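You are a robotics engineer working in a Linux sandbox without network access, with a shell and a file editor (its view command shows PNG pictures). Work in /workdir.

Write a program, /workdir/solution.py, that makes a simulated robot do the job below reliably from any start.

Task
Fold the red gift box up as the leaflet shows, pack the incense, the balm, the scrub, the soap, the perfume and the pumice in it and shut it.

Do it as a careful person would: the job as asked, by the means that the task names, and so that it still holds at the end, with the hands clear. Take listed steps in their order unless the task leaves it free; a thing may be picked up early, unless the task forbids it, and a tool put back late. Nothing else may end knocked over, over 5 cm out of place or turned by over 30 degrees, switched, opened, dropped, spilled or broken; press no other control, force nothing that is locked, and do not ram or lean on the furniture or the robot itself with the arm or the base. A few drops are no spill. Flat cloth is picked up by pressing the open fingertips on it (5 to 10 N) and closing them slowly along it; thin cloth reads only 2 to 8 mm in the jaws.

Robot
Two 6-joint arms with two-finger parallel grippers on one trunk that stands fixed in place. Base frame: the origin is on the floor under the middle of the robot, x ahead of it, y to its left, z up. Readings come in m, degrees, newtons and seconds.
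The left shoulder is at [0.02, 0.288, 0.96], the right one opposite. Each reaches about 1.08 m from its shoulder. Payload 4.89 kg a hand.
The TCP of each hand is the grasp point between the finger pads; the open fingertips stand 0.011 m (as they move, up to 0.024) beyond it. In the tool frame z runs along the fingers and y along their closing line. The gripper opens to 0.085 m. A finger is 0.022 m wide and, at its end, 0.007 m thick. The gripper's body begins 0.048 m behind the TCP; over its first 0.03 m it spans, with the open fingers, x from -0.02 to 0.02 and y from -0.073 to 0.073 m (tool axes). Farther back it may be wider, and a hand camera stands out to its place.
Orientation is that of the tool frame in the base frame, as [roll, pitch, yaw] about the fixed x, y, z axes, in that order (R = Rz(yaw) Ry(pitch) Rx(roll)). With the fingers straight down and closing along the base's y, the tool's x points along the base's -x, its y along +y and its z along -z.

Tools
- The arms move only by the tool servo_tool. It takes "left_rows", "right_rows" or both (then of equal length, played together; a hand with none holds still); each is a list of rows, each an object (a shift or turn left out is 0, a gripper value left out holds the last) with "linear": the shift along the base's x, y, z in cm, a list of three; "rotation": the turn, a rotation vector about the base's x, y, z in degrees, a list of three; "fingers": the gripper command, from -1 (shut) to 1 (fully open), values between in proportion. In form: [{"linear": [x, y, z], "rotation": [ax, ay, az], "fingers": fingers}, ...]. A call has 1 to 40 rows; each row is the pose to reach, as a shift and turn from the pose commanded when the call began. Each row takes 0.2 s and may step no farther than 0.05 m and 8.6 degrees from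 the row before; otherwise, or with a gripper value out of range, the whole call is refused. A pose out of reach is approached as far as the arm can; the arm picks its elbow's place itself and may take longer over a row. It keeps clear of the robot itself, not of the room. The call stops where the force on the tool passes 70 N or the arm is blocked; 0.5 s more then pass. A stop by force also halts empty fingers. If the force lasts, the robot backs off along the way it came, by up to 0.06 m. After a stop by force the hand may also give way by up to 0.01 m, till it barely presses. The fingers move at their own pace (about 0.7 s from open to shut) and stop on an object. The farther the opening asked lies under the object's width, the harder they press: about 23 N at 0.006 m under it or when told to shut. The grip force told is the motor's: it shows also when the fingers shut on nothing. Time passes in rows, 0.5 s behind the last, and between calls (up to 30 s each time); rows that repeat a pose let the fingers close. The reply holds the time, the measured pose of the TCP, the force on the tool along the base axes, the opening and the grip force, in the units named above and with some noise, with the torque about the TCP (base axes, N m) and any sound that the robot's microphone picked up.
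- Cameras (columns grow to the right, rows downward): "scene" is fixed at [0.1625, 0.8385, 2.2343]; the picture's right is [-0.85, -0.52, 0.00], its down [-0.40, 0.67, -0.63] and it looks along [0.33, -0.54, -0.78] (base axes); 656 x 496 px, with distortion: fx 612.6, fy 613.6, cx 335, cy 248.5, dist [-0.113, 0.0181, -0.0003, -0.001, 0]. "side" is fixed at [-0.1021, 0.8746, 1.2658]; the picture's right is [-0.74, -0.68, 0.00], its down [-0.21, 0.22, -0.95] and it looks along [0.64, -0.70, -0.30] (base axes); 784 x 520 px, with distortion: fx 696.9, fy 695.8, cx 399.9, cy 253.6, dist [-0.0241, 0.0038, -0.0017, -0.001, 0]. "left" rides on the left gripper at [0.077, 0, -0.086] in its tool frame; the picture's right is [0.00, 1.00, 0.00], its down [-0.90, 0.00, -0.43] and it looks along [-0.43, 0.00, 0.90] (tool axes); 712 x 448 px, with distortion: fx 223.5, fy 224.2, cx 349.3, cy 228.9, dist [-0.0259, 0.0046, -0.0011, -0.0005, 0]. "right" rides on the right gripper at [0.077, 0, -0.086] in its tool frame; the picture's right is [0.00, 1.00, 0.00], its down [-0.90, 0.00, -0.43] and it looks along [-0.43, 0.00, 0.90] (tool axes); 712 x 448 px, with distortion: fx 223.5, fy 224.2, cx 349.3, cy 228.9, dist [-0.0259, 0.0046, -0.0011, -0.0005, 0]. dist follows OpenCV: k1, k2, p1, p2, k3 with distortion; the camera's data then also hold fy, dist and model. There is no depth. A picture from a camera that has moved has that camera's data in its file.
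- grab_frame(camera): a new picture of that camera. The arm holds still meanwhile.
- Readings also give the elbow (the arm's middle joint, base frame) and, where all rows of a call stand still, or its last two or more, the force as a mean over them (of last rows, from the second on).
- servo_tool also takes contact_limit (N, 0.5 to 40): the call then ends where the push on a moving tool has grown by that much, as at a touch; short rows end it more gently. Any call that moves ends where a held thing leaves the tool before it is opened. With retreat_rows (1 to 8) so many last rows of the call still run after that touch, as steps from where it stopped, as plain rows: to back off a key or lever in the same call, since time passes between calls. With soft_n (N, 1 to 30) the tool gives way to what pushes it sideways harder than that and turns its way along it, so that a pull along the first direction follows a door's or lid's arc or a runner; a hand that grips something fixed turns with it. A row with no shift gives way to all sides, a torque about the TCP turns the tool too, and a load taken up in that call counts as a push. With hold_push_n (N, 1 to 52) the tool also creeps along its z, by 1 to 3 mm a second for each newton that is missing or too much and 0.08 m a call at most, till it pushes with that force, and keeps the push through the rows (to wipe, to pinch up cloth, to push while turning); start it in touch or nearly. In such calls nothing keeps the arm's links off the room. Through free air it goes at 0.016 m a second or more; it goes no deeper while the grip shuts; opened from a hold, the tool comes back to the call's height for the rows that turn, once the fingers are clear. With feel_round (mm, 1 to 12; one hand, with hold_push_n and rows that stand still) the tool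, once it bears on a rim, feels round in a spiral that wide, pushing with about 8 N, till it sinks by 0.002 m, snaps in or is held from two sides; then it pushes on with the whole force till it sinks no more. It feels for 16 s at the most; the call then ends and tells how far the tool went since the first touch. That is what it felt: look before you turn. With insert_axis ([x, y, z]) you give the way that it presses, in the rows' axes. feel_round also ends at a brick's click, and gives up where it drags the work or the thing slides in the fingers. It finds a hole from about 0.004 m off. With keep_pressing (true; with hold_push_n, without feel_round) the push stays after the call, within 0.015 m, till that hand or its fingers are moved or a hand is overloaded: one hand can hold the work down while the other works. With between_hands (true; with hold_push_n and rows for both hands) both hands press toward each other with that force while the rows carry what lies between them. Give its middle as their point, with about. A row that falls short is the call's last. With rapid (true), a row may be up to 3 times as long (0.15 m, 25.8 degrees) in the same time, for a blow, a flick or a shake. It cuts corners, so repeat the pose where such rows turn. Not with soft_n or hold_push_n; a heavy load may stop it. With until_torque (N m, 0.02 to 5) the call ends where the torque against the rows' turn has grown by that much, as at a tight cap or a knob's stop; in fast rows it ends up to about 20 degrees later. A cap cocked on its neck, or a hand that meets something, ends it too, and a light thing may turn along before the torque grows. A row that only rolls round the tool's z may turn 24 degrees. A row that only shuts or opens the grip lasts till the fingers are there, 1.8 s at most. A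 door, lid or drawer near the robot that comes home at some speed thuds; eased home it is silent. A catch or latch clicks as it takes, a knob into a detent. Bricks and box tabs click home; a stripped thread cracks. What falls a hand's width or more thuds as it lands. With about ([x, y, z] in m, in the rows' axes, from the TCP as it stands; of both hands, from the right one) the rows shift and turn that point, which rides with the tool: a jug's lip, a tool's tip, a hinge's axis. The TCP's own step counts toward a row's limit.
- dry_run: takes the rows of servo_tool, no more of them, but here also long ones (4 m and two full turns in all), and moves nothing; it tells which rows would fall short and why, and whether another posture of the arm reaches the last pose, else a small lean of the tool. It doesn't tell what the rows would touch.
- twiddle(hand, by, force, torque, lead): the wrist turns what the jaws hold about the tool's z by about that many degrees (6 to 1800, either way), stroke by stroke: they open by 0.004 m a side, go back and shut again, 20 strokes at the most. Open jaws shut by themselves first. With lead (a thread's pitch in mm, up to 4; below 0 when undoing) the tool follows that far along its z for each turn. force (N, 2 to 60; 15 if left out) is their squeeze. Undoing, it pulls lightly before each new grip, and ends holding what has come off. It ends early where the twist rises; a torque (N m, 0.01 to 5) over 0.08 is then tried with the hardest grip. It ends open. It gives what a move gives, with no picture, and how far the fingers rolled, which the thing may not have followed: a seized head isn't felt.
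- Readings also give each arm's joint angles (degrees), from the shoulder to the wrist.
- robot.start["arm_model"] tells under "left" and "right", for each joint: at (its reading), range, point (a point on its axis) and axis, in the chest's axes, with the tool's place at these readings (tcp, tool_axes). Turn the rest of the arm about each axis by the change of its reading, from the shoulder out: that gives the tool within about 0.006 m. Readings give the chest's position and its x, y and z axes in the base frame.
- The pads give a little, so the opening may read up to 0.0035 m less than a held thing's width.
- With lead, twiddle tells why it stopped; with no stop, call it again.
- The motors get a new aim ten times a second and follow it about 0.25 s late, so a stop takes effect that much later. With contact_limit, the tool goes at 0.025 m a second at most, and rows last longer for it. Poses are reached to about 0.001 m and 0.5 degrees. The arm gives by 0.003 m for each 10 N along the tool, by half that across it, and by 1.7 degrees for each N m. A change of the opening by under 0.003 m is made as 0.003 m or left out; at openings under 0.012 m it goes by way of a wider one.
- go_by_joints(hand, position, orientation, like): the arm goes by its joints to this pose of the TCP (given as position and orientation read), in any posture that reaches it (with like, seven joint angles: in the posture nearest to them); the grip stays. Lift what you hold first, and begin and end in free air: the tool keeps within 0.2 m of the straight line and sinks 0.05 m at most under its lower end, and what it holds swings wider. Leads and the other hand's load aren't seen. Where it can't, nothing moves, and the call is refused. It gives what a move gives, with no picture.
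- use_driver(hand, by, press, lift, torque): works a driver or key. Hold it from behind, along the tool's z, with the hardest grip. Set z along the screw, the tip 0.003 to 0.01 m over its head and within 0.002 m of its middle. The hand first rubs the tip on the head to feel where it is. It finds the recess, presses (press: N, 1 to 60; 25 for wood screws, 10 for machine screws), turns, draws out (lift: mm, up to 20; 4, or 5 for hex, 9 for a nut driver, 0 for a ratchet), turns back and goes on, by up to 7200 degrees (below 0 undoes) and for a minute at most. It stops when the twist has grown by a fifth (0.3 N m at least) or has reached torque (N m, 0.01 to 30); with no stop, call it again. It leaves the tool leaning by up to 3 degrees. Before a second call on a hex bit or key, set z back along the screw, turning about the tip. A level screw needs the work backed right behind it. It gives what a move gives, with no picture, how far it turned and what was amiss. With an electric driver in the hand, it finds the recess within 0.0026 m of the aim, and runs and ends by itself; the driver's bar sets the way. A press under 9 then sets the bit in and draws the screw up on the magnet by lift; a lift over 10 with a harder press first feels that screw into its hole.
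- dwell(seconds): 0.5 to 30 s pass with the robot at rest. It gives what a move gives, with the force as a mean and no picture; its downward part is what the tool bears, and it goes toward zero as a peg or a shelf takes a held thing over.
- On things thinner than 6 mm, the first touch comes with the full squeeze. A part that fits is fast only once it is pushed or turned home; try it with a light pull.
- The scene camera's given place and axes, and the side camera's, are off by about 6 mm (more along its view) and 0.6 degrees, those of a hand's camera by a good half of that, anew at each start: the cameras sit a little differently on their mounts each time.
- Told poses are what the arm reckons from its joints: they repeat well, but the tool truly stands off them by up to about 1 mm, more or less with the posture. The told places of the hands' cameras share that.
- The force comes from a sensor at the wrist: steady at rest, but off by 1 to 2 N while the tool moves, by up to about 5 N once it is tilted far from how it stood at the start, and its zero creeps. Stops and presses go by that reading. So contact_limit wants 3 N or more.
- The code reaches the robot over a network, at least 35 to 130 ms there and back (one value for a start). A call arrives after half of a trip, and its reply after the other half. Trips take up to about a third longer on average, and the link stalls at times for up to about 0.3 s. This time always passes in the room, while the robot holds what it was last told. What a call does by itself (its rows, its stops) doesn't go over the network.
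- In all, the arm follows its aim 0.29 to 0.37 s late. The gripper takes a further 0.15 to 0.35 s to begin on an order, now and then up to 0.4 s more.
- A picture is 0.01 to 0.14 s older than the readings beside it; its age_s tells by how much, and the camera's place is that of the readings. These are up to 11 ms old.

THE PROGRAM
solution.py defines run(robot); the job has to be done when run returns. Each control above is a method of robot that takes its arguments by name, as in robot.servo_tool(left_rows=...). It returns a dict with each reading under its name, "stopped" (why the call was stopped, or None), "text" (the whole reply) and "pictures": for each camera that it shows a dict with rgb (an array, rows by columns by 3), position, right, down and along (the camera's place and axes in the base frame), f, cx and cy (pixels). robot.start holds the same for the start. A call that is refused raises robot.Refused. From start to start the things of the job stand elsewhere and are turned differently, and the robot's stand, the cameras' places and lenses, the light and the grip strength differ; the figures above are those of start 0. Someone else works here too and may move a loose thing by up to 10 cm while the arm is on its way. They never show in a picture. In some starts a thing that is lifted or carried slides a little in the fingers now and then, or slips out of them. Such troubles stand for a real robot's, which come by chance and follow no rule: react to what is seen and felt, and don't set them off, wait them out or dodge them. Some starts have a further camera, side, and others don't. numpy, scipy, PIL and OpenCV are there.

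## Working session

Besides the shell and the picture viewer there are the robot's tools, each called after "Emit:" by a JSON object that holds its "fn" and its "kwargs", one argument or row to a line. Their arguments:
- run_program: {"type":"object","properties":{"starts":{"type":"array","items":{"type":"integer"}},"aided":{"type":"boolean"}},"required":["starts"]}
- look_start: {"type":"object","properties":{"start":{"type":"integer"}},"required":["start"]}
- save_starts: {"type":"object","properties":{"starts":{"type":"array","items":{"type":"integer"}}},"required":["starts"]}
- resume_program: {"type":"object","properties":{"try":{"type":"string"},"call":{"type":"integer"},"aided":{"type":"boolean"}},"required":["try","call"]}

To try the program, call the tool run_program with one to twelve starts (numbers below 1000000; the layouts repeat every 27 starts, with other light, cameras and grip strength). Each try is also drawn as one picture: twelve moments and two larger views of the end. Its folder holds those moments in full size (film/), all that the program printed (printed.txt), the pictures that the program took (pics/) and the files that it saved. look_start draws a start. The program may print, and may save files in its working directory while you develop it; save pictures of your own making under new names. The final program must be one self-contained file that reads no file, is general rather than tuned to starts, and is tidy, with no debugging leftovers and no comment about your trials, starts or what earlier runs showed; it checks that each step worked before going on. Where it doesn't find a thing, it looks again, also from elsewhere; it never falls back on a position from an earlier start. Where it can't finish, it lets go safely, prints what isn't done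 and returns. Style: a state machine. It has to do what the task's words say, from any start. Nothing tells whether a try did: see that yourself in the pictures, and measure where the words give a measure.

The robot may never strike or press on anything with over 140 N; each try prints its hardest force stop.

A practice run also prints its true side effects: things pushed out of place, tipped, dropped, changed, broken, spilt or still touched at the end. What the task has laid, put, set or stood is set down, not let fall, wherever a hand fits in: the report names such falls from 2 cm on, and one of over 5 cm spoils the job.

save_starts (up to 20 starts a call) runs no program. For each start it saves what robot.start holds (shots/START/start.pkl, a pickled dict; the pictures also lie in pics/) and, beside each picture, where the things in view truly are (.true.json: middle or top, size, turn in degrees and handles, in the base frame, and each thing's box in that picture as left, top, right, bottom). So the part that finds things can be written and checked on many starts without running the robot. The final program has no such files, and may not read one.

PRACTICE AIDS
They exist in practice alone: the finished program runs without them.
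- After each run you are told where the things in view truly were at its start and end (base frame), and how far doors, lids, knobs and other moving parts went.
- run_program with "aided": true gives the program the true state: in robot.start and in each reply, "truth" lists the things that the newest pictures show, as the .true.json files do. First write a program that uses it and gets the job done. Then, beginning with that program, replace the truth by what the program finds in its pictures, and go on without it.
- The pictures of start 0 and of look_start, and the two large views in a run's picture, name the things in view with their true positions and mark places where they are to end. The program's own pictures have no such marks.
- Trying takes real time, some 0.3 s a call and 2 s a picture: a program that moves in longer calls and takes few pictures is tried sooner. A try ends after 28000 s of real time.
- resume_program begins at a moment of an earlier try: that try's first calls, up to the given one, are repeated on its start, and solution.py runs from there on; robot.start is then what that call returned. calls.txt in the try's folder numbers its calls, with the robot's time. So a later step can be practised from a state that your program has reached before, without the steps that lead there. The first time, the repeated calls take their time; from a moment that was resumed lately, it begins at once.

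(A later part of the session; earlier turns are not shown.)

```bash
cd /workdir && cat src/f_fold.py
```

```text
CRADLE = 0.034  # the opening with which the fingers straddle the crease between lid and flap
TUCK = ((24, 75), (23, 92), (22, 108), (21, 122), (18, 125), (15, 122), (12, 116))  # degrees ajar, and the flap's bend with all give


class Flap:
    """A panel that is swung up about its crease by the sides of the fingers."""

    def __init__(self, hinge, out, length, along, camera, opening=0.05):
        self.hinge, self.out, self.length, self.along, self.camera = hinge, out, length, along, camera
        self.opening = opening

    def contact(self, angle, press, depth, lean=0.0):
        """Where a fingertip's leading corner goes: (outward, up) from the crease."""
        c, s = cs(angle)
        edge = np.array([self.length * c + CARD / 2 * s, self.length * s - CARD / 2 * c])
        c, s = cs(max(90 - lean, angle))
        return edge - depth * np.array([c, s]) + press * np.array([-s, c])

    def pose(self, first, second, lean=0.0):
        """The pose that puts the two fingers at their contacts."""
        half = self.along * (self.opening + PAD) / 2
        a = self.hinge + half + self.out * first[0] + UP * first[1]
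        b = self.hinge - half + self.out * second[0] + UP * second[1]
        c, s = cs(lean)
        across = unit(np.cross(b - a, UP * c + self.out * s))
        across *= np.sign(across @ self.out)
        down = np.cross(across, unit(b - a))
        R = tool_axes(down * -np.sign(down[2]), across * np.sign(self.camera @ self.out))
        return tips_at((a + b) / 2 + across * HALF_FINGER, R, self.opening)

    def both(self, angle, press, depth, lean=0.0):
        point = self.contact(angle, press, depth, lean)
        return self.pose(point, point, lean)


class Folder:
    """The hands' work on the card. `front` is the hand at the front wall's end of the blank, `back` that at the lid's."""

    def __init__(self, arms, scene):
        self.arms, self.scene = arms, scene

    box = property(lambda self: self.scene.box)
    front = property(lambda self: "left" if self.box.V[1] < 0 else "right")
    back = property(lambda self: "right" if self.box.V[1] < 0 else "left")

    def safe_level(self):
        return max(self.box.edges()[:, 2].max() + 0.055, self.box.origin[2] + 0.12)

    def over(self, hand, pose):
        self.arms.arrive(hand, *self.arms.way_over(hand, pose, self.safe_level()))

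    def views_from(self, poses):
        self.arms.move_both({hand: self.arms.way_over(hand, pose, self.safe_level()) for hand, pose in poses.items()}, rest=3)
        for hand in poses:
            self.arms.sync(hand)
        return [self.scene.view(hand) for hand in poses]

    def lookout(self, hand, spin=0.0, u=0.0, z=0.17):
        """A pose from which a hand's camera sees its end of the box."""
        box, sv = self.box, 1 if hand == self.back else -1
        z = max(z, self.safe_level() - box.origin[2] + 0.015 * sv)
        c, s = cs(spin)
        return Pose(box.at(u, 0.065 + 0.205 * sv, z), tool_axes(-UP, sv * box.V * c + box.U * s), 0.0)

    def press(self, hand, force, stiffness):
        if not self.arms.touch(hand, -0.018 * UP):
            raise Trouble("the %s hand found nothing to press on" % hand)
        self.arms.lean_on(hand, -UP, force, stiffness, 0.006)
        self.arms.pressing[hand] = self.arms.aim[hand]

    def hold(self, hand, u, v, force=25, toward=0.0, lean=26.0):
        """Pin the card to the table with shut fingers that lean away from the other hand."""
        box, (c, s), (tc, ts) = self.box, cs(lean), cs(toward)
        along = box.V * (1 if hand == self.back else -1)
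        away = along * tc + box.U * ts
        R = tool_axes(-UP * c - away * s, box.U * tc - along * ts)
        self.over(hand, tips_at(box.at(u, v, CARD + 0.008) + (UP * s - away * c) * PAD, R, 0.0))
        self.press(hand, force, 2100)
        self.confirm(hand)

    def confirm(self, holder):
        """With the box held, the free hand's camera tells exactly where it lies."""
        hand = self.front if holder == self.back else self.back
        if self.scene.track([self.scene.view(hand)]) > 0.012:
            raise Trouble("the box has moved")

    def let_go(self, hand):
        self.arms.pressing.pop(hand, None)
        self.arms.arrive(hand, shifted(self.arms.aim[hand], 0.03 * UP), step=0.015)

    def feel_table(self):
        """The table's height, by a touch on the floor panel."""
        arms, box, hand = self.arms, self.box, self.back
        c, s = cs(12)
        self.over(hand, tips_at(box.at(0.03, 0.03, 0.035), tool_axes(-UP * c + AHEAD * s, -AHEAD), 0.0))
        if not arms.touch(hand, -0.06 * UP):
            raise Trouble("the table was not felt")
        arms.lean_on(hand, -UP, 5, 3000, 0.006)
        z = tips_of(arms.measured(hand))[2] - 0.7 * HALF_FINGER * s - CARD
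        self.let_go(hand)
        return z

    def drag(self, goal):
        """Slide the box toward a place with fingertips pressed on it. They slip a little, so they go farther."""
        box, arms, table = self.box, self.arms, self.scene.table
        spots = {self.front: [(u, v) for v in (-0.11, -0.06, -0.02) for u in (0, 0.035, 0.07) if v > -0.03 or box.angles["front wall"] < 5],
                 self.back: [(u, v) for v in (0.24, 0.20) for u in (0, -0.035, 0.035)]}
        opening, camera = 0.0, box.U
        if box.angles["back wall"] > 5:
            spots, opening = {self.front: [(0, 0.02), (-0.035, 0.02)]}, 0.06
        for hand in spots:
            poses = [tips_at(box.at(u, v, CARD + 0.008), tool_axes(-UP, camera), opening) for u, v in spots[hand]]
            poses = [pose for pose in poses if pose.p[0] > table.edge + 0.015 and arms.reaches(hand, pose, table.ends)]
            if not poses:
                raise Trouble("the %s hand can't reach the box" % hand)
            self.over(hand, poses[0])
            self.press(hand, 9 + 50 * opening, 3300)
        shift, spin = 1.2 * (goal.origin - box.origin), 1.3 * (goal.heading - box.heading)
        way = np.linalg.norm(shift) + 0.25 * abs(np.radians(spin))

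        def carried(pose, t):
            R = turn(UP, t * spin)
            return Pose(box.origin + t * shift + R @ (pose.p - box.origin), R @ pose.R, opening)

        arms.pressing.clear()
        arms.move_both({hand: [carried(arms.aim[hand], t) for t in steps(0, 1, 0.012 / max(way, 0.024))] for hand in spots}, rest=1)
        arms.move_both({hand: [shifted(arms.aim[hand], z * UP) for z in (0.005, 0.02, 0.05)] for hand in spots})
        self.scene.box = Box(goal.origin, goal.heading, box.angles)

    def lift_flat(self, hand, flap, press):
        """Lift a flap off the table: one finger raises its edge by friction, the other slips below it. Returns its angle."""
        arms = self.arms
        above = flap.pose(flap.contact(0, -0.007, -0.006), flap.contact(0, -0.013, -0.006))
        self.over(hand, above)
        arms.move(hand, shifted(above, -0.0055 * UP), rest=3)
        lower = 0.0005 - arms.lean_on(hand, -UP, 5, 3300, 0.005)
        if lower > 0.002:
            raise Trouble("the %s hand came down on something" % hand)
        beside = shifted(above, (lower - 0.0057) * UP)
        arms.move(hand, beside, shifted(beside, -0.005 * flap.out), rest=3)
        outward = 0.002 - arms.lean_on(hand, -flap.out, 8, 3300, 0.010)
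        flap.hinge = flap.hinge + UP * lower + flap.out * outward
        lift = np.degrees(0.0062 / flap.length)

        def edge(angle, by):
            return flap.contact(angle, by, 0)

        arms.move(hand, *[flap.pose(edge(angle, press), edge(0, press - 0.006)) for angle in np.array([0, 0, 1, 2, 3]) * lift / 3], rest=2)
        path = [flap.pose(edge(lift, press), edge(0, by)) for by in steps(press - 0.006, press, 0.002)]
        path += [flap.pose(edge(lift, by), edge(0, press)) for by in steps(press, press - 0.006, 0.002)]
        for angle in steps(lift, 4 * lift, lift / 2):
            lag = 0.006 * (4 - angle / lift) / 3
            path.append(flap.pose(flap.contact(angle, press - lag, 0.006 - lag), flap.contact(angle, press, 0.006)))
        arms.move(hand, *path, rest=2)
        return 4 * lift

    def swing(self, hand, flap, start, goal, press, depth=0.006, lean=(0, 0, 0)):
        """Push a flap round to an angle, and follow it as it springs back."""
        def pose(angle, press):
            return flap.both(angle, press, np.interp(angle, [60, 100], [depth, 0.010]), np.interp(angle, [0, 100, 160], lean))

        size = np.degrees(0.005 / flap.length)
        self.arms.move(hand, *[pose(angle, np.interp(angle, [30, 60], [press, 0.002])) for angle in steps(start, goal, size)], rest=2)
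        path = [pose(angle, 0) for angle in steps(goal, springs_back(goal) - 6, 2 * size)]
        self.arms.arrive(hand, *path, shifted(path[-1], 0.008 * flap.out + 0.015 * UP))

    def fold_flat(self, hand, flap, angle, goal, press):
        """Fold a flap that lies on the table, or stands at `angle` from an earlier fold."""
        if angle < 15:
            start = self.lift_flat(hand, flap, press)
        else:
            start = angle - 15
            self.over(hand, flap.both(start, -0.003, 0.006))
        self.swing(hand, flap, start, goal, press)

    def fold_overhang(self, hand, flap, goal, lean=36, standoff=0.022):
        """Fold a flap that sticks out beyond the table's edge, from below."""
        below = flap.both(0, 0, 0.012, lean)
        self.over(hand, shifted(below, standoff * flap.out))
        self.arms.move(hand, below, step=0.008)
        self.swing(hand, flap, 0, goal, 0.001, 0.012, (lean, 20, 0))

    def fold_ear(self, hand, su, sv):
        """Shut fingers stand behind the ear and turn with it about its upright crease."""
        box, arms = self.box, self.arms
        c, s = cs(8)
        axis, inward = UP * c + su * box.U * s, UP * s - su * box.U * c
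        hinge = box.at(su * FLOOR_U, sv * EAR_V, 0.007)

        def pose(angle):
            c, s = cs(angle)
            ear, behind = sv * box.V * c + inward * s, sv * box.V * s - inward * c
            R = tool_axes(-axis, behind + 0.25 * sv * box.V * (angle < 5))
            return tips_at(hinge + 0.036 * ear + (HALF_FINGER + CARD / 2) * behind, R, 0.0)

        self.over(hand, shifted(pose(0), 0.044 * su * box.U))
        arms.move(hand, pose(0), step=0.008)
        arms.move(hand, *[pose(angle) for angle in steps(0, 170, 7.6)], rest=2)
        arms.move(hand, *[pose(angle) for angle in steps(170, 80, 7.6)])
        arms.arrive(hand, *[shifted(pose(80), 0.015 * sv * box.V + z * UP) for z in (0, 0.06)])

    def hold_side(self, hand):
        """Grip the far side upright, with the inner fingertip pressing on the floor panel."""
        box, arms = self.box, self.arms
        c, s = cs(25)
        R = turn(box.V, 2 * np.sign(np.cross(box.V, UP) @ box.U)) @ tool_axes(-UP * c - box.V * s, box.V)
        self.over(hand, tips_at(box.at(-FLOOR_U - 0.002, 0.02, CARD + 0.008 + HALF_FINGER * s), R, 0.055))
        arms.arrive(hand, tips_at(box.at(-FLOOR_U + 0.0005, 0.02, CARD + 0.008 + HALF_FINGER * s), R, 0.0))
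        if not 0.001 < arms.measured(hand).w < 0.006:
            raise Trouble("the side is not between the fingers")
        arms.lean_on(hand, -UP, 16, 2500, 0.006)
        arms.pressing[hand] = arms.aim[hand]
        self.confirm(hand)

    def roll_front(self, hand):
        """Stand the front wall up, roll the inner wall over the ears, and pinch the two together."""
        box, arms, opening = self.box, self.arms, 0.042
        wall = Flap(box.at(0.005, -FLOOR_V, CARD / 2), -box.V, WALL + WALL_TOP + INNER_WALL, box.U, -box.V, opening)
        top = Flap(wall.hinge + WALL * UP, -box.V, WALL_TOP + INNER_WALL, box.U, -box.V, opening)
        self.over(hand, wall.both(22, 0, 0.010))
        arms.move(hand, *[wall.both(angle, 0.001, 0.010) for angle in steps(22, 90, 4)], rest=2)
        arms.move(hand, *[top.both(angle, 0.002, 0.010) for angle in steps(90, 174, 5)], rest=2)
        start = arms.aim[hand]
        pivot = start.p + box.U * (opening + PAD) / 2 + 0.007 * box.V
        turns = [turn(np.cross(box.U, box.V), angle) for angle in steps(0, 90, 7.5)]
        arms.move(hand, *[Pose(pivot + R @ (start.p - pivot), R @ start.R, opening) for R in turns], rest=2)
        u = box.local(arms.aim[hand].p)[0]
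        for outside, z, w in ((0.006, 0.012, opening), (0.002, 0.014, 0.030), (0.002, 0.016, 0.020), (0.002, 0.018, 0.011),
                              (-0.0034, 0.019, 0.0), (-0.0034, 0.014, 0.0)):
            arms.move(hand, tips_at(box.at(u, w / 2 - FLOOR_V - outside, z), arms.aim[hand].R, w), step=0.004, rest=4)
        if not 0.006 < arms.measured(hand).w < 0.013:
            raise Trouble("the double wall is not between the fingers")

    def seat_tabs(self, hand, pincher):
        """Press the pinched wall down until its tabs are in the floor's slots."""
        box, arms = self.box, self.arms
        arms.pressing.pop(hand, None)
        arms.move(hand, shifted(arms.aim[hand], 0.006 * UP)._replace(w=0.03), rest=3)
        arms.arrive(hand, shifted(arms.aim[hand], 0.07 * UP))
        c, s = cs(25)
        ridge = tips_at(box.at(-0.075, -FLOOR_V + 0.007, 0.058), tool_axes(-UP * c - box.V * s, box.V), 0.0)
        arms.arrive(hand, shifted(ridge, 0.025 * UP), ridge)
        for _ in range(4):
            arms.lean_on(hand, -UP, 10, 2500, 0.008)
        for _ in range(3):
            arms.move(pincher, shifted(arms.aim[pincher], -0.004 * UP), rest=3)
        arms.move(pincher, shifted(arms.aim[pincher], 0.012 * UP), rest=3)
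        arms.grip(pincher, 0.02)
        arms.arrive(pincher, shifted(arms.aim[pincher], 0.08 * UP))
        arms.arrive(hand, shifted(arms.aim[hand], 0.05 * UP))

    def swing_lid(self, hand, holder):
        """Swing the back wall up and the lid over, while the other hand holds the box by its rim. The first stays on the lid."""
        box, arms, (c, s) = self.box, self.arms, cs(40)
        self.over(holder, tips_at(box.at(0.0, -FLOOR_V - 0.001, 0.060), tool_axes(-UP * c + box.V * s, -box.V), 0.0))
        self.press(holder, 20, 1800)
        wall = Flap(box.at(0, FLOOR_V, CARD / 2), box.V, FLAP_V - FLOOR_V, box.U, box.V, 0.0)
        lid = Flap(wall.hinge + WALL * UP, box.V, FLAP_V - LID_V, box.U, box.V, 0.0)
        self.over(hand, shifted(wall.both(20, 0, 0.02, 25), 0.02 * box.V))
        box.angles.update({"back wall": 55, "lid": 42})  # where they spring to if they are let go
        path = [wall.both(angle, 0, 0.02, 25) for angle in steps(20, 90, 4)]
        path += [lid.both(angle, 0, np.interp(angle, [110, 150], [0.02, 0.08]), 25) for angle in steps(90, 150, 3)]
        arms.move(hand, *path, rest=2)
        arms.pressing.clear()
        arms.move(holder, shifted(arms.aim[holder], 0.015 * UP), shifted(arms.aim[holder], 0.02 * UP - 0.06 * box.V))

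    def cradle(self, ajar, bent):
        """The pose with one fingertip on the lid and the other on its flap, for given angles of the two."""
        box, (c, s), (bc, bs) = self.box, cs(ajar), cs(bent)
        back, outer = box.V * c - UP * s, box.V * s + UP * c
        crease = box.at(0, FLOOR_V, CARD / 2 + WALL) - (FLAP_V - LID_V) * back
        on_flap = CARD / 2 * (outer * bc - back * bs) - 0.023 * (back * bc + outer * bs)
        drop = CARD / 2 - on_flap @ outer
        along = np.sqrt(CRADLE ** 2 - drop ** 2)
        return tips_at(crease + on_flap + (outer * drop + back * along) / 2, tool_axes(back * drop - outer * along, box.U), CRADLE)

    def tuck(self, hand, backer):
        """One hand backs the box, while the other bends the flap in, takes the lid down with it and presses it flush."""
        box, arms, (c, s) = self.box, self.arms, cs(25)
        self.over(hand, self.cradle(38, 50))
        arms.move(hand, *[self.cradle(ajar, 55) for ajar in steps(38, 25, 3)], rest=2)
        R = tool_axes(-UP * c - box.V * s, box.V)
        behind = tips_at(box.at(0, FLOOR_V + CARD, 0.042) + HALF_FINGER * R[:, 0], R, 0.0)
        arms.move(backer, shifted(arms.aim[backer], 0.015 * UP), shifted(arms.aim[backer], 0.03 * UP + 0.07 * box.V))
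        self.over(backer, shifted(behind, 0.02 * box.V))
        arms.move(backer, behind, step=0.005, rest=2)
        for angles in TUCK:
            arms.move(hand, self.cradle(*angles), step=0.003, rest=2, contact_limit=14)
        upright = tips_at(box.at(0, -0.044 - CRADLE / 2, 0.078), tool_axes(-UP, box.U), CRADLE)
        arms.move(hand, upright, swing=5, rest=2)
        arms.touch(hand, (WALL - 0.078) * UP, limit=12)
        if box.local(tips_of(arms.measured(hand)))[2] > WALL + CARD + 0.005:
            raise Trouble("the lid doesn't go down")
        arms.move(backer, shifted(arms.aim[backer], 0.02 * box.V), shifted(arms.aim[backer], 0.05 * box.V + 0.1 * UP))
        arms.arrive(hand, shifted(arms.aim[hand], 0.06 * UP), step=0.01)


def springs_back(angle):
    """About where a crease comes to rest after it was bent to an angle."""
    return 0.57 * (angle - 9)
```

```bash
cd /workdir && cat src/g_pack.py src/x_dev.py
```

```text
Grasp = namedtuple("Grasp", "hand spin lean width")  # spin: from the item's length to the camera's side
SLOTS = {"incense": (-0.055, 0.022), "balm": (0.0, 0.030), "scrub": (0.055, 0.022),
         "soap": (-0.049, -0.034), "perfume": (0.0, -0.031), "pumice": (0.049, -0.034)}
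WIDE, NARROW = 0.022, 0.006  # how much wider than an item the fingers open


def grasp_pose(item, grasp, room):
    """The pose that holds an item, with the fingers open by `room`. They lean only about their closing line."""
    side, (c, s) = np.r_[cs(item.yaw + grasp.spin), 0], cs(grasp.lean)
    R = tool_axes(-UP * c + side * s, side)
    tips = item.p + 0.014 * UP + R[:, 2] * (0.008 - HALF_FINGER * abs(s)) / c
    return tips_at(tips, R, grasp.width)._replace(w=grasp.width + room)


def clearance(pose, points):
    """How far points stay from the hand's fingers, body and camera."""
    x, y, z = ((points - tips_of(pose)) @ pose.R).T
    y, back = np.abs(y), -z
    outer = pose.w / 2 + np.interp(back, [0.015, 0.051, 0.09], [PAD, 0.031, 0.055])
    fingers = [np.abs(x) - np.interp(back, [0.03, 0.06, 0.1], [HALF_FINGER, 0.02, 0.04]), y - outer, z]
    camera = [np.abs(x - 0.06) - 0.04, y - 0.03, 0.075 - back]
    return min(np.max(part, axis=0).min() for part in (fingers, camera))


class Packer:
    """Picks items up and sets them down."""

    def __init__(self, arms, scene):
        self.arms, self.scene = arms, scene
        self.taken_from = None

    def reaches(self, hand, pose):
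        ends = np.add(self.scene.table.ends, (0.035, -0.02))
        return all(self.arms.reaches(hand, shifted(pose, by), ends) for by in (0, 0.04 * UP, -0.09 * pose.R[:, 2]))

    def park(self, *hands):
        """Take hands up and out of the way."""
        arms, level = self.arms, self.scene.table.z
        poses = {hand: overview_pose(hand, 0, level) for hand in hands}
        paths = {hand: arms.way_over(hand, pose, level + 0.25) for hand, pose in poses.items() if np.linalg.norm(pose.p - arms.aim[hand].p) > 0.01}
        if paths:
            arms.move_both(paths)

    def grasp_for(self, item, upright=False):
        """The best way to take an item, and how wide to open. An upright grasp is one that fits into the box."""
        kind, points, options = KINDS[item.name], self.scene.obstacles(item.name), []
        points = points[np.linalg.norm(points[:, :2] - item.p[:2], axis=1) < 0.2]
        points = np.vstack([points, item.p + UP])
        for spin, lean, room in itertools.product(range(0, 360, 15 if is_tin(item.name) else 90), (0, 10, -10, 20, 30, 40), (WIDE, WIDE / 2)):
            width = kind.length if spin % 180 else kind.width
            awkward = lean > 20 or width > kind.width
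            if not (upright and awkward):
                grasp = Grasp(None, spin, lean, width)
                gap = clearance(grasp_pose(item, grasp, room), points)
                cost = abs(lean) / 10 + 4 * awkward + 2 * (room < WIDE) + 1000 * max(0.005 - gap, 0) + 0.5 * cs(item.yaw + spin)[0]
                options += [(cost + 6 * ((hand == "left") != (item.p[1] > 0)), grasp._replace(hand=hand), room) for hand in HANDS if gap > -0.008]
        for _, grasp, room in sorted(options, key=lambda option: option[0]):
            if self.reaches(grasp.hand, grasp_pose(item, grasp, room)):
                return grasp, room
        return None

    def level_between(self, a, b):
        """How high a hand with an item has to pass between two points."""
        edges = self.scene.box.edges()
        line = np.linspace(a[:2], b[:2], 12)
        near = np.linalg.norm(edges[:, None, :2] - line, axis=2).min(axis=1) < 0.07
        return max(edges[near, 2].max(initial=0), self.scene.table.z + 0.022) + 0.04

    def low_way(self, hand, pose):
        """Poses that carry a load to above a pose, no higher than the things below require."""
        rows = [self.arms.aim[hand]] + self.arms.rows_through(hand, self.arms.way_over(hand, pose, 0))
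        levels = [self.level_between(a.p, b.p) for a, b in zip(rows[:1] + rows, rows[1:] + rows[-1:])]
        levels = np.minimum(np.maximum.accumulate(levels), np.maximum.accumulate(levels[::-1])[::-1])
        return [at_height(row, level) for row, level in zip(rows, levels)]

    def hover(self, name):
        """Bring a hand over an item, until its camera finds the item where the hand expects it."""
        arms, scene = self.arms, self.scene
        for _ in range(4):
            item = scene.items[name]
            plan = self.grasp_for(item)
            if not plan:
                raise Trouble("the %s can't be reached" % name)
            grasp, room = plan
            pose = grasp_pose(item, grasp, room)
            pose = shifted(pose, -0.09 * pose.R[:, 2])
            self.park(*(hand for hand in HANDS if hand != grasp.hand))
            arms.arrive(grasp.hand, *arms.way_over(grasp.hand, pose, self.level_between(arms.aim[grasp.hand].p, pose.p) + 0.03))
            found = scene.sight(grasp.hand, name)
            if not found:
                raise Trouble("the %s is not where it was" % name)
            twist = (found.yaw - item.yaw + 90) % 180 - 90
            scene.items[name] = found._replace(yaw=item.yaw + twist)
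            if np.linalg.norm(found.p - item.p) < 0.008 and abs(twist) < 8:
                return grasp, room
        raise Trouble("the %s doesn't stay in one place" % name)

    def take(self, name, grasp, room):
        arms, hand = self.arms, grasp.hand
        pose = grasp_pose(self.scene.items[name], grasp, room)
        arms.arrive(hand, shifted(pose, -0.09 * pose.R[:, 2]), shifted(pose, -0.06 * pose.R[:, 2]))
        if arms.touch(hand, pose.p - arms.aim[hand].p, limit=6, step=0.005):
            if np.linalg.norm(arms.aim[hand].p - pose.p) > 0.005:
                raise Trouble("a finger came down on something at the %s" % name)
            arms.move(hand, shifted(pose, 0.003 * UP))
        arms.grip(hand, 0.0)
        arms.move(hand, arms.aim[hand], rest=1)
        if not -0.006 < arms.measured(hand).w - grasp.width < 0.003:
            arms.grip(hand, pose.w)
            raise Trouble("the %s is not between the fingers" % name)
        arms.carrying, self.taken_from = True, (name, grasp)
        arms.move(hand, shifted(arms.aim[hand], 0.03 * UP), step=0.015)

    def set_down(self, item, grasp):
        """Carry what the hand holds to where `item` is to lie, feel it onto the ground and let go."""
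        arms, hand = self.arms, grasp.hand
        pose = grasp_pose(item, grasp, NARROW)
        arms.arrive(hand, *self.low_way(hand, pose._replace(w=0.0)))
        if arms.measured(hand).w < grasp.width - 0.008:
            raise Trouble("the %s has slipped from the fingers" % item.name)
        early = arms.touch(hand, pose.p + 0.006 * UP - arms.aim[hand].p, limit=6, step=0.005)
        if not early and not arms.touch(hand, -0.012 * UP, limit=4, step=0.002):
            raise Trouble("the %s met no ground" % item.name)
        if arms.aim[hand].p[2] > pose.p[2] + 0.012:
            raise Trouble("the %s came down on something" % item.name)
        arms.grip(hand, pose.w)
        arms.carrying, self.taken_from = False, None
        self.scene.items[item.name] = item
        arms.arrive(hand, shifted(arms.aim[hand], -0.03 * pose.R[:, 2]), shifted(arms.aim[hand], -0.09 * pose.R[:, 2]), step=0.015)

    def spot_for(self, name, grasp, in_the_way):
        """The nearest free place on the table from where the item can be taken upright."""
        item, table, points = self.scene.items[name], self.scene.table, self.scene.obstacles(name)
        spots = Grid((table.edge + 0.06, table.ends[0] + 0.07), (table.edge + 0.4, table.ends[1] - 0.07), 0.015).xy.reshape(-1, 2)
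        gaps = cKDTree(points[:, :2]).query(spots)[0]
        order = np.argsort(np.linalg.norm(spots - item.p[:2], axis=1) + 3 * np.maximum(0.075 - gaps, 0))
        for spot in spots[order][gaps[order] > 0.045]:
            moved = item._replace(p=np.append(spot, table.z))
            if not in_the_way(moved, 0.02):
                for yaw in item.yaw + np.array([0, 30, -30, 60, -60, 90, -90, 135, -135, 180]):
                    moved = moved._replace(yaw=yaw)
                    pose = grasp_pose(moved, grasp, NARROW)
                    if clearance(pose, points) > 0.01 and self.reaches(grasp.hand, pose) and self.grasp_for(moved, upright=True):
                        return moved
        raise Trouble("there is no free place for the %s" % name)

    def slot_for(self, name, grasp):
        """Where the item goes in the box: its own slot, or the nearest that leaves room for it and the hand. None if none does."""
        box, points = self.scene.box, self.scene.obstacles(name)
        points = points[np.linalg.norm(points[:, :2] - box.origin[:2], axis=1) < 0.25]
        tree, options = cKDTree(points[points[:, 2] < box.origin[2] + 0.03, :2]), []
        for du, dv, quarter in itertools.product(SLOT_SHIFTS, SLOT_SHIFTS, range(4)):
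            item = Item(name, box.at(SLOTS[name][0] + du, SLOTS[name][1] + dv, CARD), box.heading + 90 * quarter - grasp.spin, 1.0)
            if is_inside(box, item, 0.0):
                gap = min(clearance(grasp_pose(item, grasp, NARROW), points) + 0.002, tree.query(item_rim(item)[:, :2])[0].min())
                if gap > 0.002 and tree.query(item.p[:2])[0] > KINDS[name].width / 2 + 0.002:
                    options.append((np.hypot(du, dv) + 0.05 * (quarter % 2 != is_tin(name)) + 3 * max(0.005 - gap, 0), item))
        for _, item in sorted(options, key=lambda option: option[0]):
            if self.reaches(grasp.hand, grasp_pose(item, grasp, NARROW)):
                return item
        return None


SLOT_SHIFTS = [0] + [sign * shift for shift in (0.003, 0.007, 0.015, 0.03, 0.055, 0.08, 0.105) for sign in (1, -1)]


def is_inside(box, item, slack):
    """Whether an item lies within the part of the floor panel that the lid's wings and flap leave free."""
    return (np.abs(box.local(item_rim(item))[:, :2]) < np.add((0.087, 0.062), slack)).all()


# ---- dev only ----
import time, pickle
np.set_printoptions(precision=4,suppress=True,linewidth=200)
SHORT={'right side':'rs','left side':'ls','right front ear':'rfe','left front ear':'lfe','right back ear':'rbe','left back ear':'lbe','front wall':'fw','wall top':'wt','inner wall':'iw','back wall':'bw','lid':'lid','lid flap':'flap','right lid wing':'rw','left lid wing':'lw'}
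PIV={'right side':(.1015,0),'left side':(-.1015,0),'right front ear':(.1266,-.0783),'left front ear':(-.1266,-.0783),'right back ear':(.1266,.0783),'left back ear':(-.1266,.0783),'front wall':(0,-.0815),'wall top':(0,-.1306),'inner wall':(0,-.1374),'back wall':(0,.0815),'lid':(0,.1305),'lid flap':(0,.2835),'right lid wing':(.097,.2072),'left lid wing':(-.097,.2072)}
TRUE={}; LOG=open('log.txt','w'); NOW={'t':0,'n':0}
def log(*a): print('%4d %5.0f'%(NOW['n'],NOW['t']),*a,file=LOG,flush=True)
def note(r):
    NOW['n']+=1; NOW['t']=r.get('time',NOW['t']); t=r.get('truth') or []
    if isinstance(t,dict): t=t.get('things',t)
    NOW['new']={x['name'].replace('red gift box ','').replace('red gift ',''):x for x in t}; TRUE.update(NOW['new'])
def angles(T): return ' '.join(f"{s}={T[n]['now']:.0f}" for n,s in SHORT.items() if n in T and abs(T[n]['now'])>0.7)
def true_box():
    T=NOW['new']; b=TRUE['box']; a=np.radians(b['yaw']); c=np.array(b['centre'][:2])
    N=[n for n in PIV if n in T and T[n]['pivot'][2]<0.7445 and not ('ear' in n)]
    P=np.array([(0,0)]+[PIV[n] for n in N]); Q=np.array([c]+[T[n]['pivot'][:2] for n in N])
    x=least_squares(lambda x: np.r_[(P@turn(UP,np.degrees(x[2]))[:2,:2].T+x[:2]-Q).ravel(),0.06*(x[2]-a)],np.r_[c,a]).x
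    return Box([x[0],x[1],0.74],np.degrees(x[2])+90)
PREV={}
def DELTA(b):
    out=[]
    now=(tuple(b.get('centre',())),b.get('yaw'))
    if PREV.get('box')!=now: out.append('box%s %s'%(list(now[0]),now[1])); PREV['box']=now
    for n,s in SHORT.items():
        if n in NOW['new'] and abs(NOW['new'][n]['now']-PREV.get(n,0))>1.5: PREV[n]=NOW['new'][n]['now']; out.append('%s=%.0f'%(s,PREV[n]))
    for n in KINDS:
        if n in NOW['new']:
            c=np.array(NOW['new'][n]['centre'])
            if n in PREV and np.linalg.norm(c-PREV[n])>0.0025: out.append('%s%s'%(n,c.tolist())); PREV[n]=c
            PREV.setdefault(n,c)
    return ' '.join(out)
class Spy:
    def __init__(s,r): s.r=r; s.start=r.start; s.Refused=r.Refused; s.job=None
    def grab_frame(s,**k):
        r=s.r.grab_frame(**k); note(r); return r
    def servo_tool(s,**k):
        r=s.r.servo_tool(**k); note(r)
        import inspect
        who='<'.join([f.function for f in inspect.stack(0)[2:9] if f.function not in ('play','move','move_both','arrive','run','wrapped','<module>','_run_code','_run_module_code','run_path')][:2])
        H=[h for h in HANDS if h+'_rows' in k]; b=TRUE.get('box',{}); ax=s.job.box.axes if s.job and s.job.box else np.eye(3)
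        log('  .',who,*['%s F%s w%.1f'%(h[0],np.round(np.array(r.get(h+'_mean force') or r[h+'_ft_force'])@ax,0),1000*r[h+'_opening']) for h in H],DELTA(b),(r['stopped'] or '')[:70].replace('stopped in ','').replace('the force on the tool changed by as much as was asked','TOUCH').replace('the force on the tool changed by','TOUCH'),*[l for l in r['text'].split('\n') if 'heard' in l])
        return r
def spy(cls,name,after):
    f=getattr(cls,name)
    def wrapped(self,*a,**k):
        t=time.time(); r=f(self,*a,**k); after(self,r,a,time.time()-t); return r
    setattr(cls,name,wrapped)
def both(b):
    n,f=('right','left') if b.V[1]<0 else ('left','right')
    for k,v in b.angles.items():
        name=k.replace('near',n).replace('far',f).replace('wing','lid wing').replace('flap','lid flap')
        if name in TRUE: yield k,v,TRUE[name]['now']
_fit=fit_outline
def fit_outline(*a,**k):
    r=_fit(*a,**k); NOW['agree']=NOW.get('agree',[])[-1:]+[r[1]]; return r
def a_track(s,r,a,dt):
    b=s.box; e=''
    if 'box' in TRUE: t=true_box(); e='err %s %.2f'%((1000*(b.origin-t.origin)).round(1),b.heading-t.heading)
    log('track',len(a[0]),b.origin,'%.1f'%b.heading,e,'n%d mv %.1f'%(max(NOW['agree']),1000*r),' '.join('%s=%.0f/%.0f'%(k,v,t) for k,v,t in both(b) if abs(v-t)>5 or k in (a[1] if len(a)>1 else ())),'%.1fs'%dt if dt>1 else '')
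def ierr(it):
    if it is None: return 'None'
    e=''
    if it.name in TRUE: T=TRUE[it.name]; e=' err %s %.0f'%((1000*(it.p[:2]-T['centre'][:2])).round(0),0 if is_tin(it.name) else (it.yaw-T['yaw']+90)%180-90)
    return '%s %s %.0f s%.2f%s'%(it.name,it.p.round(3),it.yaw,it.score,e)
spy(Scene,'track',a_track)
spy(Scene,'sight',lambda s,r,a,dt: log('sight',ierr(r),'uv',r and s.box.local(r.p).round(3),'%.1fs'%dt))
spy(Scene,'find_items',lambda s,r,a,dt: log('items','%.1fs'%dt,'table %.4f %.3f'%(s.table.z,s.table.edge),np.round(s.table.ends,3),*['\n           '+ierr(i) for i in s.items.values()]))
spy(Packer,'hover',lambda s,r,a,dt: log('hover',a[0],r,'%.1fs'%dt))
spy(Packer,'spot_for',lambda s,r,a,dt: log('spot',r.p,r.yaw,'%.1fs'%dt))
spy(Packer,'slot_for',lambda s,r,a,dt: log('slot',r and (s.scene.box.local(r.p).round(3),round(r.yaw)),'%.1fs'%dt))
spy(Packer,'set_down',lambda s,r,a,dt: log('set',a[0].name,TRUE.get(a[0].name)))
spy(Job,'after_trouble',lambda s,r,a,dt: log('TROUBLE',a[0],a[1],'->',r))
def save(job,nxt):
    sc=job.scene
    st=dict(state=nxt,mounts=sc.mounts,table=sc.table and vars(sc.table),box=sc.box and (sc.box.origin,sc.box.heading,sc.box.angles),clutter=sc.clutter,items={k:tuple(v) for k,v in sc.items.items()},resume=job.resume,locked=sc.locked,packed=job.packed,model=job.arms.robot.start['arm_model'])
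    pickle.dump(st,open('state_%03d.pkl'%NOW['n'],'wb')); log('STATE ->',nxt,{c:(1000*m).round(1).tolist() for c,m in sc.mounts.items() if m.any()} if nxt=='align' else '')
for _n in STATES: spy(Job,_n,lambda s,r,a,dt: save(s,r))
def run(robot):
    robot=Spy(robot); state='survey'
    st=pickle.loads(bytes.fromhex(RESUME)) if RESUME else None
    if st: robot.start.setdefault('arm_model',st['model']); NOW['n']=st['n']
    job=robot.job=Job(robot)
    if st:
        sc=job.scene; state=st['state']; sc.mounts.update(st['mounts']); sc.table=Table.__new__(Table); vars(sc.table).update(st['table'])
        sc.box=Box(*st['box']); sc.clutter=st['clutter']; sc.items={k:Item(*v) for k,v in st['items'].items()}; job.resume=st['resume']; sc.locked=st.get('locked',()); job.packed=st['packed']
    if STOP:
        setattr(job,STOP,lambda: None)
    job.run(state)
```

```bash
cd /workdir && cat dev/lib.py dev/tracks.py; ls dev runs | head -120; cat dev/t14.py dev/t15.py
```

```text
import sys,glob,json,time
sys.path.insert(0,'/workdir/dev')
from base import loadcam
for f in sorted(glob.glob('/workdir/src/[a-h]_*.py')): exec(compile(open(f).read(),f,'exec'))
np.set_printoptions(precision=4,suppress=True,linewidth=200)
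def newmounts(): return {c:np.zeros(6) for c in ('left','right','scene','side')}
def loadview(f,mounts,opening=0.0): return View(f[:-4].split('_')[-1],loadcam(f),opening,mounts)
def shot_truth(s):
    T={}
    for f in glob.glob(f'/workdir/shots/{s%27}/pics/*.true.json'):
        d=json.load(open(f))
        for t in (d if isinstance(d,list) else d['things']): T[t['name'].replace('red gift box ','').replace('red gift ','')]=t
    return T
PIV={'right side':(.1015,0),'left side':(-.1015,0),'right front ear':(.1266,-.0783),'left front ear':(-.1266,-.0783),'right back ear':(.1266,.0783),'left back ear':(-.1266,.0783),'front wall':(0,-.0815),'wall top':(0,-.1306),'inner wall':(0,-.1374),'back wall':(0,.0815),'lid':(0,.1305),'lid flap':(0,.2835),'right lid wing':(.097,.2072),'left lid wing':(-.097,.2072)}
def true_box(T):
    b=T['box']; a=np.radians(b['yaw']); c=np.array(b['centre'][:2])
    N=[n for n in PIV if n in T and T[n]['pivot'][2]<0.7445]
    P=np.array([(0,0)]+[PIV[n] for n in N]); Q=np.array([c]+[T[n]['pivot'][:2] for n in N])
    res=lambda x: np.r_[(P@turn(UP,np.degrees(x[2]))[:2,:2].T+x[:2]-Q).ravel(),0.06*(x[2]-a)]
    x=least_squares(res,np.r_[c,a]).x
    return Box([x[0],x[1],0.74],np.degrees(x[2])+90)
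def draw(view,box,reach=3,k=2):
    im=cv2.resize(np.uint8(np.clip(view.rgb[:,:,::-1],0,255)),None,fx=k,fy=k,interpolation=cv2.INTER_CUBIC)
    for c in box.corners():
        cv2.polylines(im,[cv2.convexHull(np.int32(16*((view.project(c)+0.5)*k-0.5)))],True,(255,200,0),1,cv2.LINE_AA,4)
    for p in view.outline_matches(box,reach)[2]: cv2.circle(im,tuple(np.int32(16*((p+0.5)*k-0.5))),24,(0,255,0),-1,cv2.LINE_AA,4)
    return im
S12=(0,1,4,7,8,9,14,16,19,20,24,26)
import pickle
def load_state(f):
    st=pickle.load(open(f,'rb')); m=newmounts(); m.update(st['mounts']); tab=Table.__new__(Table); vars(tab).update(st['table'])
    return m,tab,Box(*st['box']),{k:Item(*v) for k,v in st['items'].items()}
class FakeRobot:
    Refused=RuntimeError
    def __init__(s,model):
        s.start=pickle.load(open('/workdir/shots/0/start.pkl','rb')); s.start['arm_model']=model
def load_job(f):
    st=pickle.load(open(f,'rb')); job=Job(FakeRobot(st['model'])); sc=job.scene
    m,sc.table,sc.box,sc.items=load_state(f); sc.mounts.update(m); sc.clutter=st['clutter']; sc.locked=st['locked']; job.packed=st['packed']; job.resume=st['resume']
    return job
from lib import *
import re, lib
from multiprocessing import Pool
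def cases(run):
    d='/workdir/runs/'+run; grabs=[int(l.split()[0]) for l in open(d+'/calls.txt') if 'grab_frame' in l]
    files=[f for f in sorted(glob.glob(d+'/pics/*.png')) if not f.split('/')[-1].startswith('000')]
    assert len(files)==len(grabs),(len(files),len(grabs)); F=dict(zip(grabs,files))
    states=sorted(glob.glob(d+'/state_*.pkl')); sn=[int(f[-7:-4]) for f in states]; out=[]
    for l in open(d+'/log.txt'):
        m=re.match(r'\s*(\d+)\s+\d+ track (\d) \[(.*?)\] (\S+) err \[(.*?)\] (\S+)',l)
        if not m: continue
        n,k=int(m[1]),int(m[2]); o=np.array(m[3].split(),float); e=np.array(m[5].split(),float)/1000; h=float(m[4])-float(m[6])
        after=[f for f,s in zip(states,sn) if s==n]; before=[f for f,s in zip(states,sn) if s<n]
        if not before: continue
        f=(after or before[-1:])[0]; st=pickle.load(open(f,'rb'))
        if st['resume']=='calibrate' or st['state'] is None: continue
        out.append((f,[F[i] for i in range(n-k+1,n+1)],np.r_[(o-e)[:2],o[2]],h,('up' if st['box'][2]['back wall']>5 else 'lock' if st['locked'] else 'flat')+str(k)))
    return out
def fit2(box,views,spreads,bleed_scale,weight,bleed0):
    start=box; scale=np.r_[list(spreads.values()),bleed_scale]
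    def apply(x):
        v=x*scale; return start.changed(dict(zip(spreads,v))),v[-1]+bleed0
    def misses(x):
        b,bl=apply(x); p=b.edges()
        return np.concatenate([np.sum((v.project(p[i])-f)*n,axis=1)+bl for v,(i,n,f) in zip(views,M)])
    x=np.zeros(len(scale))
    for reach in (12,6,3,2):
        M=[v.outline_matches(apply(x)[0],reach) for v in views]
        x=least_squares(lambda x: np.r_[misses(x),0.5*x],x,loss='cauchy',f_scale=reach/4,max_nfev=12).x
    return apply(x)[0],int(np.sum(np.abs(misses(x))<1.2)),apply(x)[1]
V=[(4,0.5,0),(4,0.001,0),(4,0.001,0.4),(0.5,0.001,0),(0.5,0.001,0.4),(0.5,0.05,0.3),(0,0.5,0),(0,0.001,0.4),(0.2,0.05,0.3)]
def one(c):
    f,files,o,h,kind=c; m,tab,box,_=load_state(f); locked=pickle.load(open(f,'rb'))['locked']; views=[loadview(p,m) for p in files]; R=[]
    b0=Box(o+[0.002,-0.002,0],h+0.5,box.angles)
    for sa,sb,bl in V:
        bent={k:sa for k,a in box.angles.items() if a>5 and k not in locked and sa}
        b,n,bleed=fit2(b0,views,{'x':0.01,'y':0.01,'heading':2,**bent},sb,1,bl); R.append([*(1000*(b.origin-o)[:2]),b.heading-h,n,bleed])
    return kind,np.array(R)
if __name__=='__main__':
    C=[c for r in sys.argv[1:] for c in cases(r)]
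    with Pool(4) as p: out=p.map(one,C)
    for kind in sorted(set(k for k,_ in out)):
        R=np.array([r for k,r in out if k==kind]); print(kind,len(R))
        for i,v in enumerate(V): print('  ',v,'rms',np.sqrt((R[:,i,:3]**2).mean(0)).round(2),'max',np.abs(R[:,i,:3]).max(0).round(1),'n min',R[:,i,3].min(),'bleed',np.percentile(R[:,i,4],[10,50,90]).round(1))
dev:
a.png
b.png
base.py
e1.py
e2.py
e3.py
e4.py
hands.py
kin.py
lib.py
m1.png
m2.png
montage.py
rect.py
t1.py
t10.py
t11.py
t12.py
t13.py
t14.py
t15.py
t2.py
t3.py
t4.py
t5.py
t6.py
t7.py
t8.py
t9.py
tables.pkl
tracks.py
tru.py

runs:
003_start0
004_start10
005_start10
006_start10
007_start10
008_start10
009_start3
010_start3
011_start3
012_start3
013_start3
014_start3
015_start3
016_start3
017_start3
018_start3
019_start3
020_start3
021_start3
022_start3
023_start3
024_start3
025_start3
026_start3
027_start3
028_start3
029_start3
030_start3
031_start3
032_start3
033_start0
033_start1
033_start14
033_start16
033_start19
033_start20
033_start24
033_start26
033_start4
033_start7
033_start8
033_start9
034_start3
035_start3
036_start3
037_start0
037_start20
037_start3
037_start8
038_start8
039_start0
039_start13
039_start20
039_start8
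040_start0
041_start13
042_start13
043_start13
044_start0
044_start1
044_start14
044_start20
044_start24
044_start4
044_start7
044_start9
from lib import *
f=sorted(glob.glob('/workdir/runs/044_start14/state_40*.pkl'))[-1]; job=load_job(f); it=job.scene.items['pumice']
pose=grasp_pose(it,Grasp('right',270,40,0.05),0.022); ch=job.arms.chain['right']; q=ch.solve(pose); P=ch.forward(q)[2]; E=job.box.edges()
print(q,P); print([round(np.linalg.norm(E-p,axis=1).min(),3) for p in P])
job=load_job('/workdir/runs/044_start20/state_456.pkl'); it=job.scene.items['pumice']; print(it,job.scene.table.ends)
pts=job.scene.obstacles('pumice'); near=pts[np.linalg.norm(pts[:,:2]-it.p[:2],axis=1)<0.2]; print(len(near),near.min(0),near.max(0))
for spin in (0,90,180,270):
  for lean in (0,20,30,40):
    w=0.05 if spin%180 else 0.034; pose=grasp_pose(it,Grasp('right',spin,lean,w),0.022); q=ch.solve(pose)
    print(spin,lean,'%.3f'%clearance(pose,near),None if q is None else q.round(0),job.packer.reaches('right',pose))
from lib import *
job=load_job('/workdir/runs/044_start20/state_348.pkl'); sc=job.scene; P='/workdir/runs/044_start20/pics/'
sc.track([loadview(P+f,sc.mounts) for f in ('397_left.png','398_right.png')])
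views=[loadview(P+f,sc.mounts) for f in ('400_left.png','401_right.png')]
box=sc.box; print(box.origin,box.heading,{k:round(v) for k,v in box.angles.items()})
bent={name: 4 for name, angle in box.angles.items() if angle > 5 and name not in sc.locked}
for b0 in (box,climb(box, views, {"x": 0.02, "y": 0.02, "heading": 5}, 3)):
    b,n=fit_outline(b0,views,{"x": 0.01, "y": 0.01, "heading": 2, **bent}); print(b0.origin,n,b.origin,b.heading,{k:round(v) for k,v in b.angles.items()})
cv2.imwrite('/tmp/a.png',np.vstack([draw(v,b,k=2)[100:600,200:1200] for v in views]))
for v in views:
    idx,nrm,found=v.outline_matches(box,6); r=np.sum((v.project(box.edges()[idx])-found)*nrm,axis=1); print(v.camera,len(r),np.percentile(r,[5,25,50,75,95]).round(1))
import scipy.optimize as so
_ls=least_squares
def ls2(*a,**k):
    r=_ls(*a,**k); print(r.nfev,r.status,r.x.round(1),round(r.cost,1),len(r.fun)); return r
import lib; lib.least_squares=ls2
fit_outline(box,views,{"x": 0.01, "y": 0.01, "heading": 2, **bent})
```

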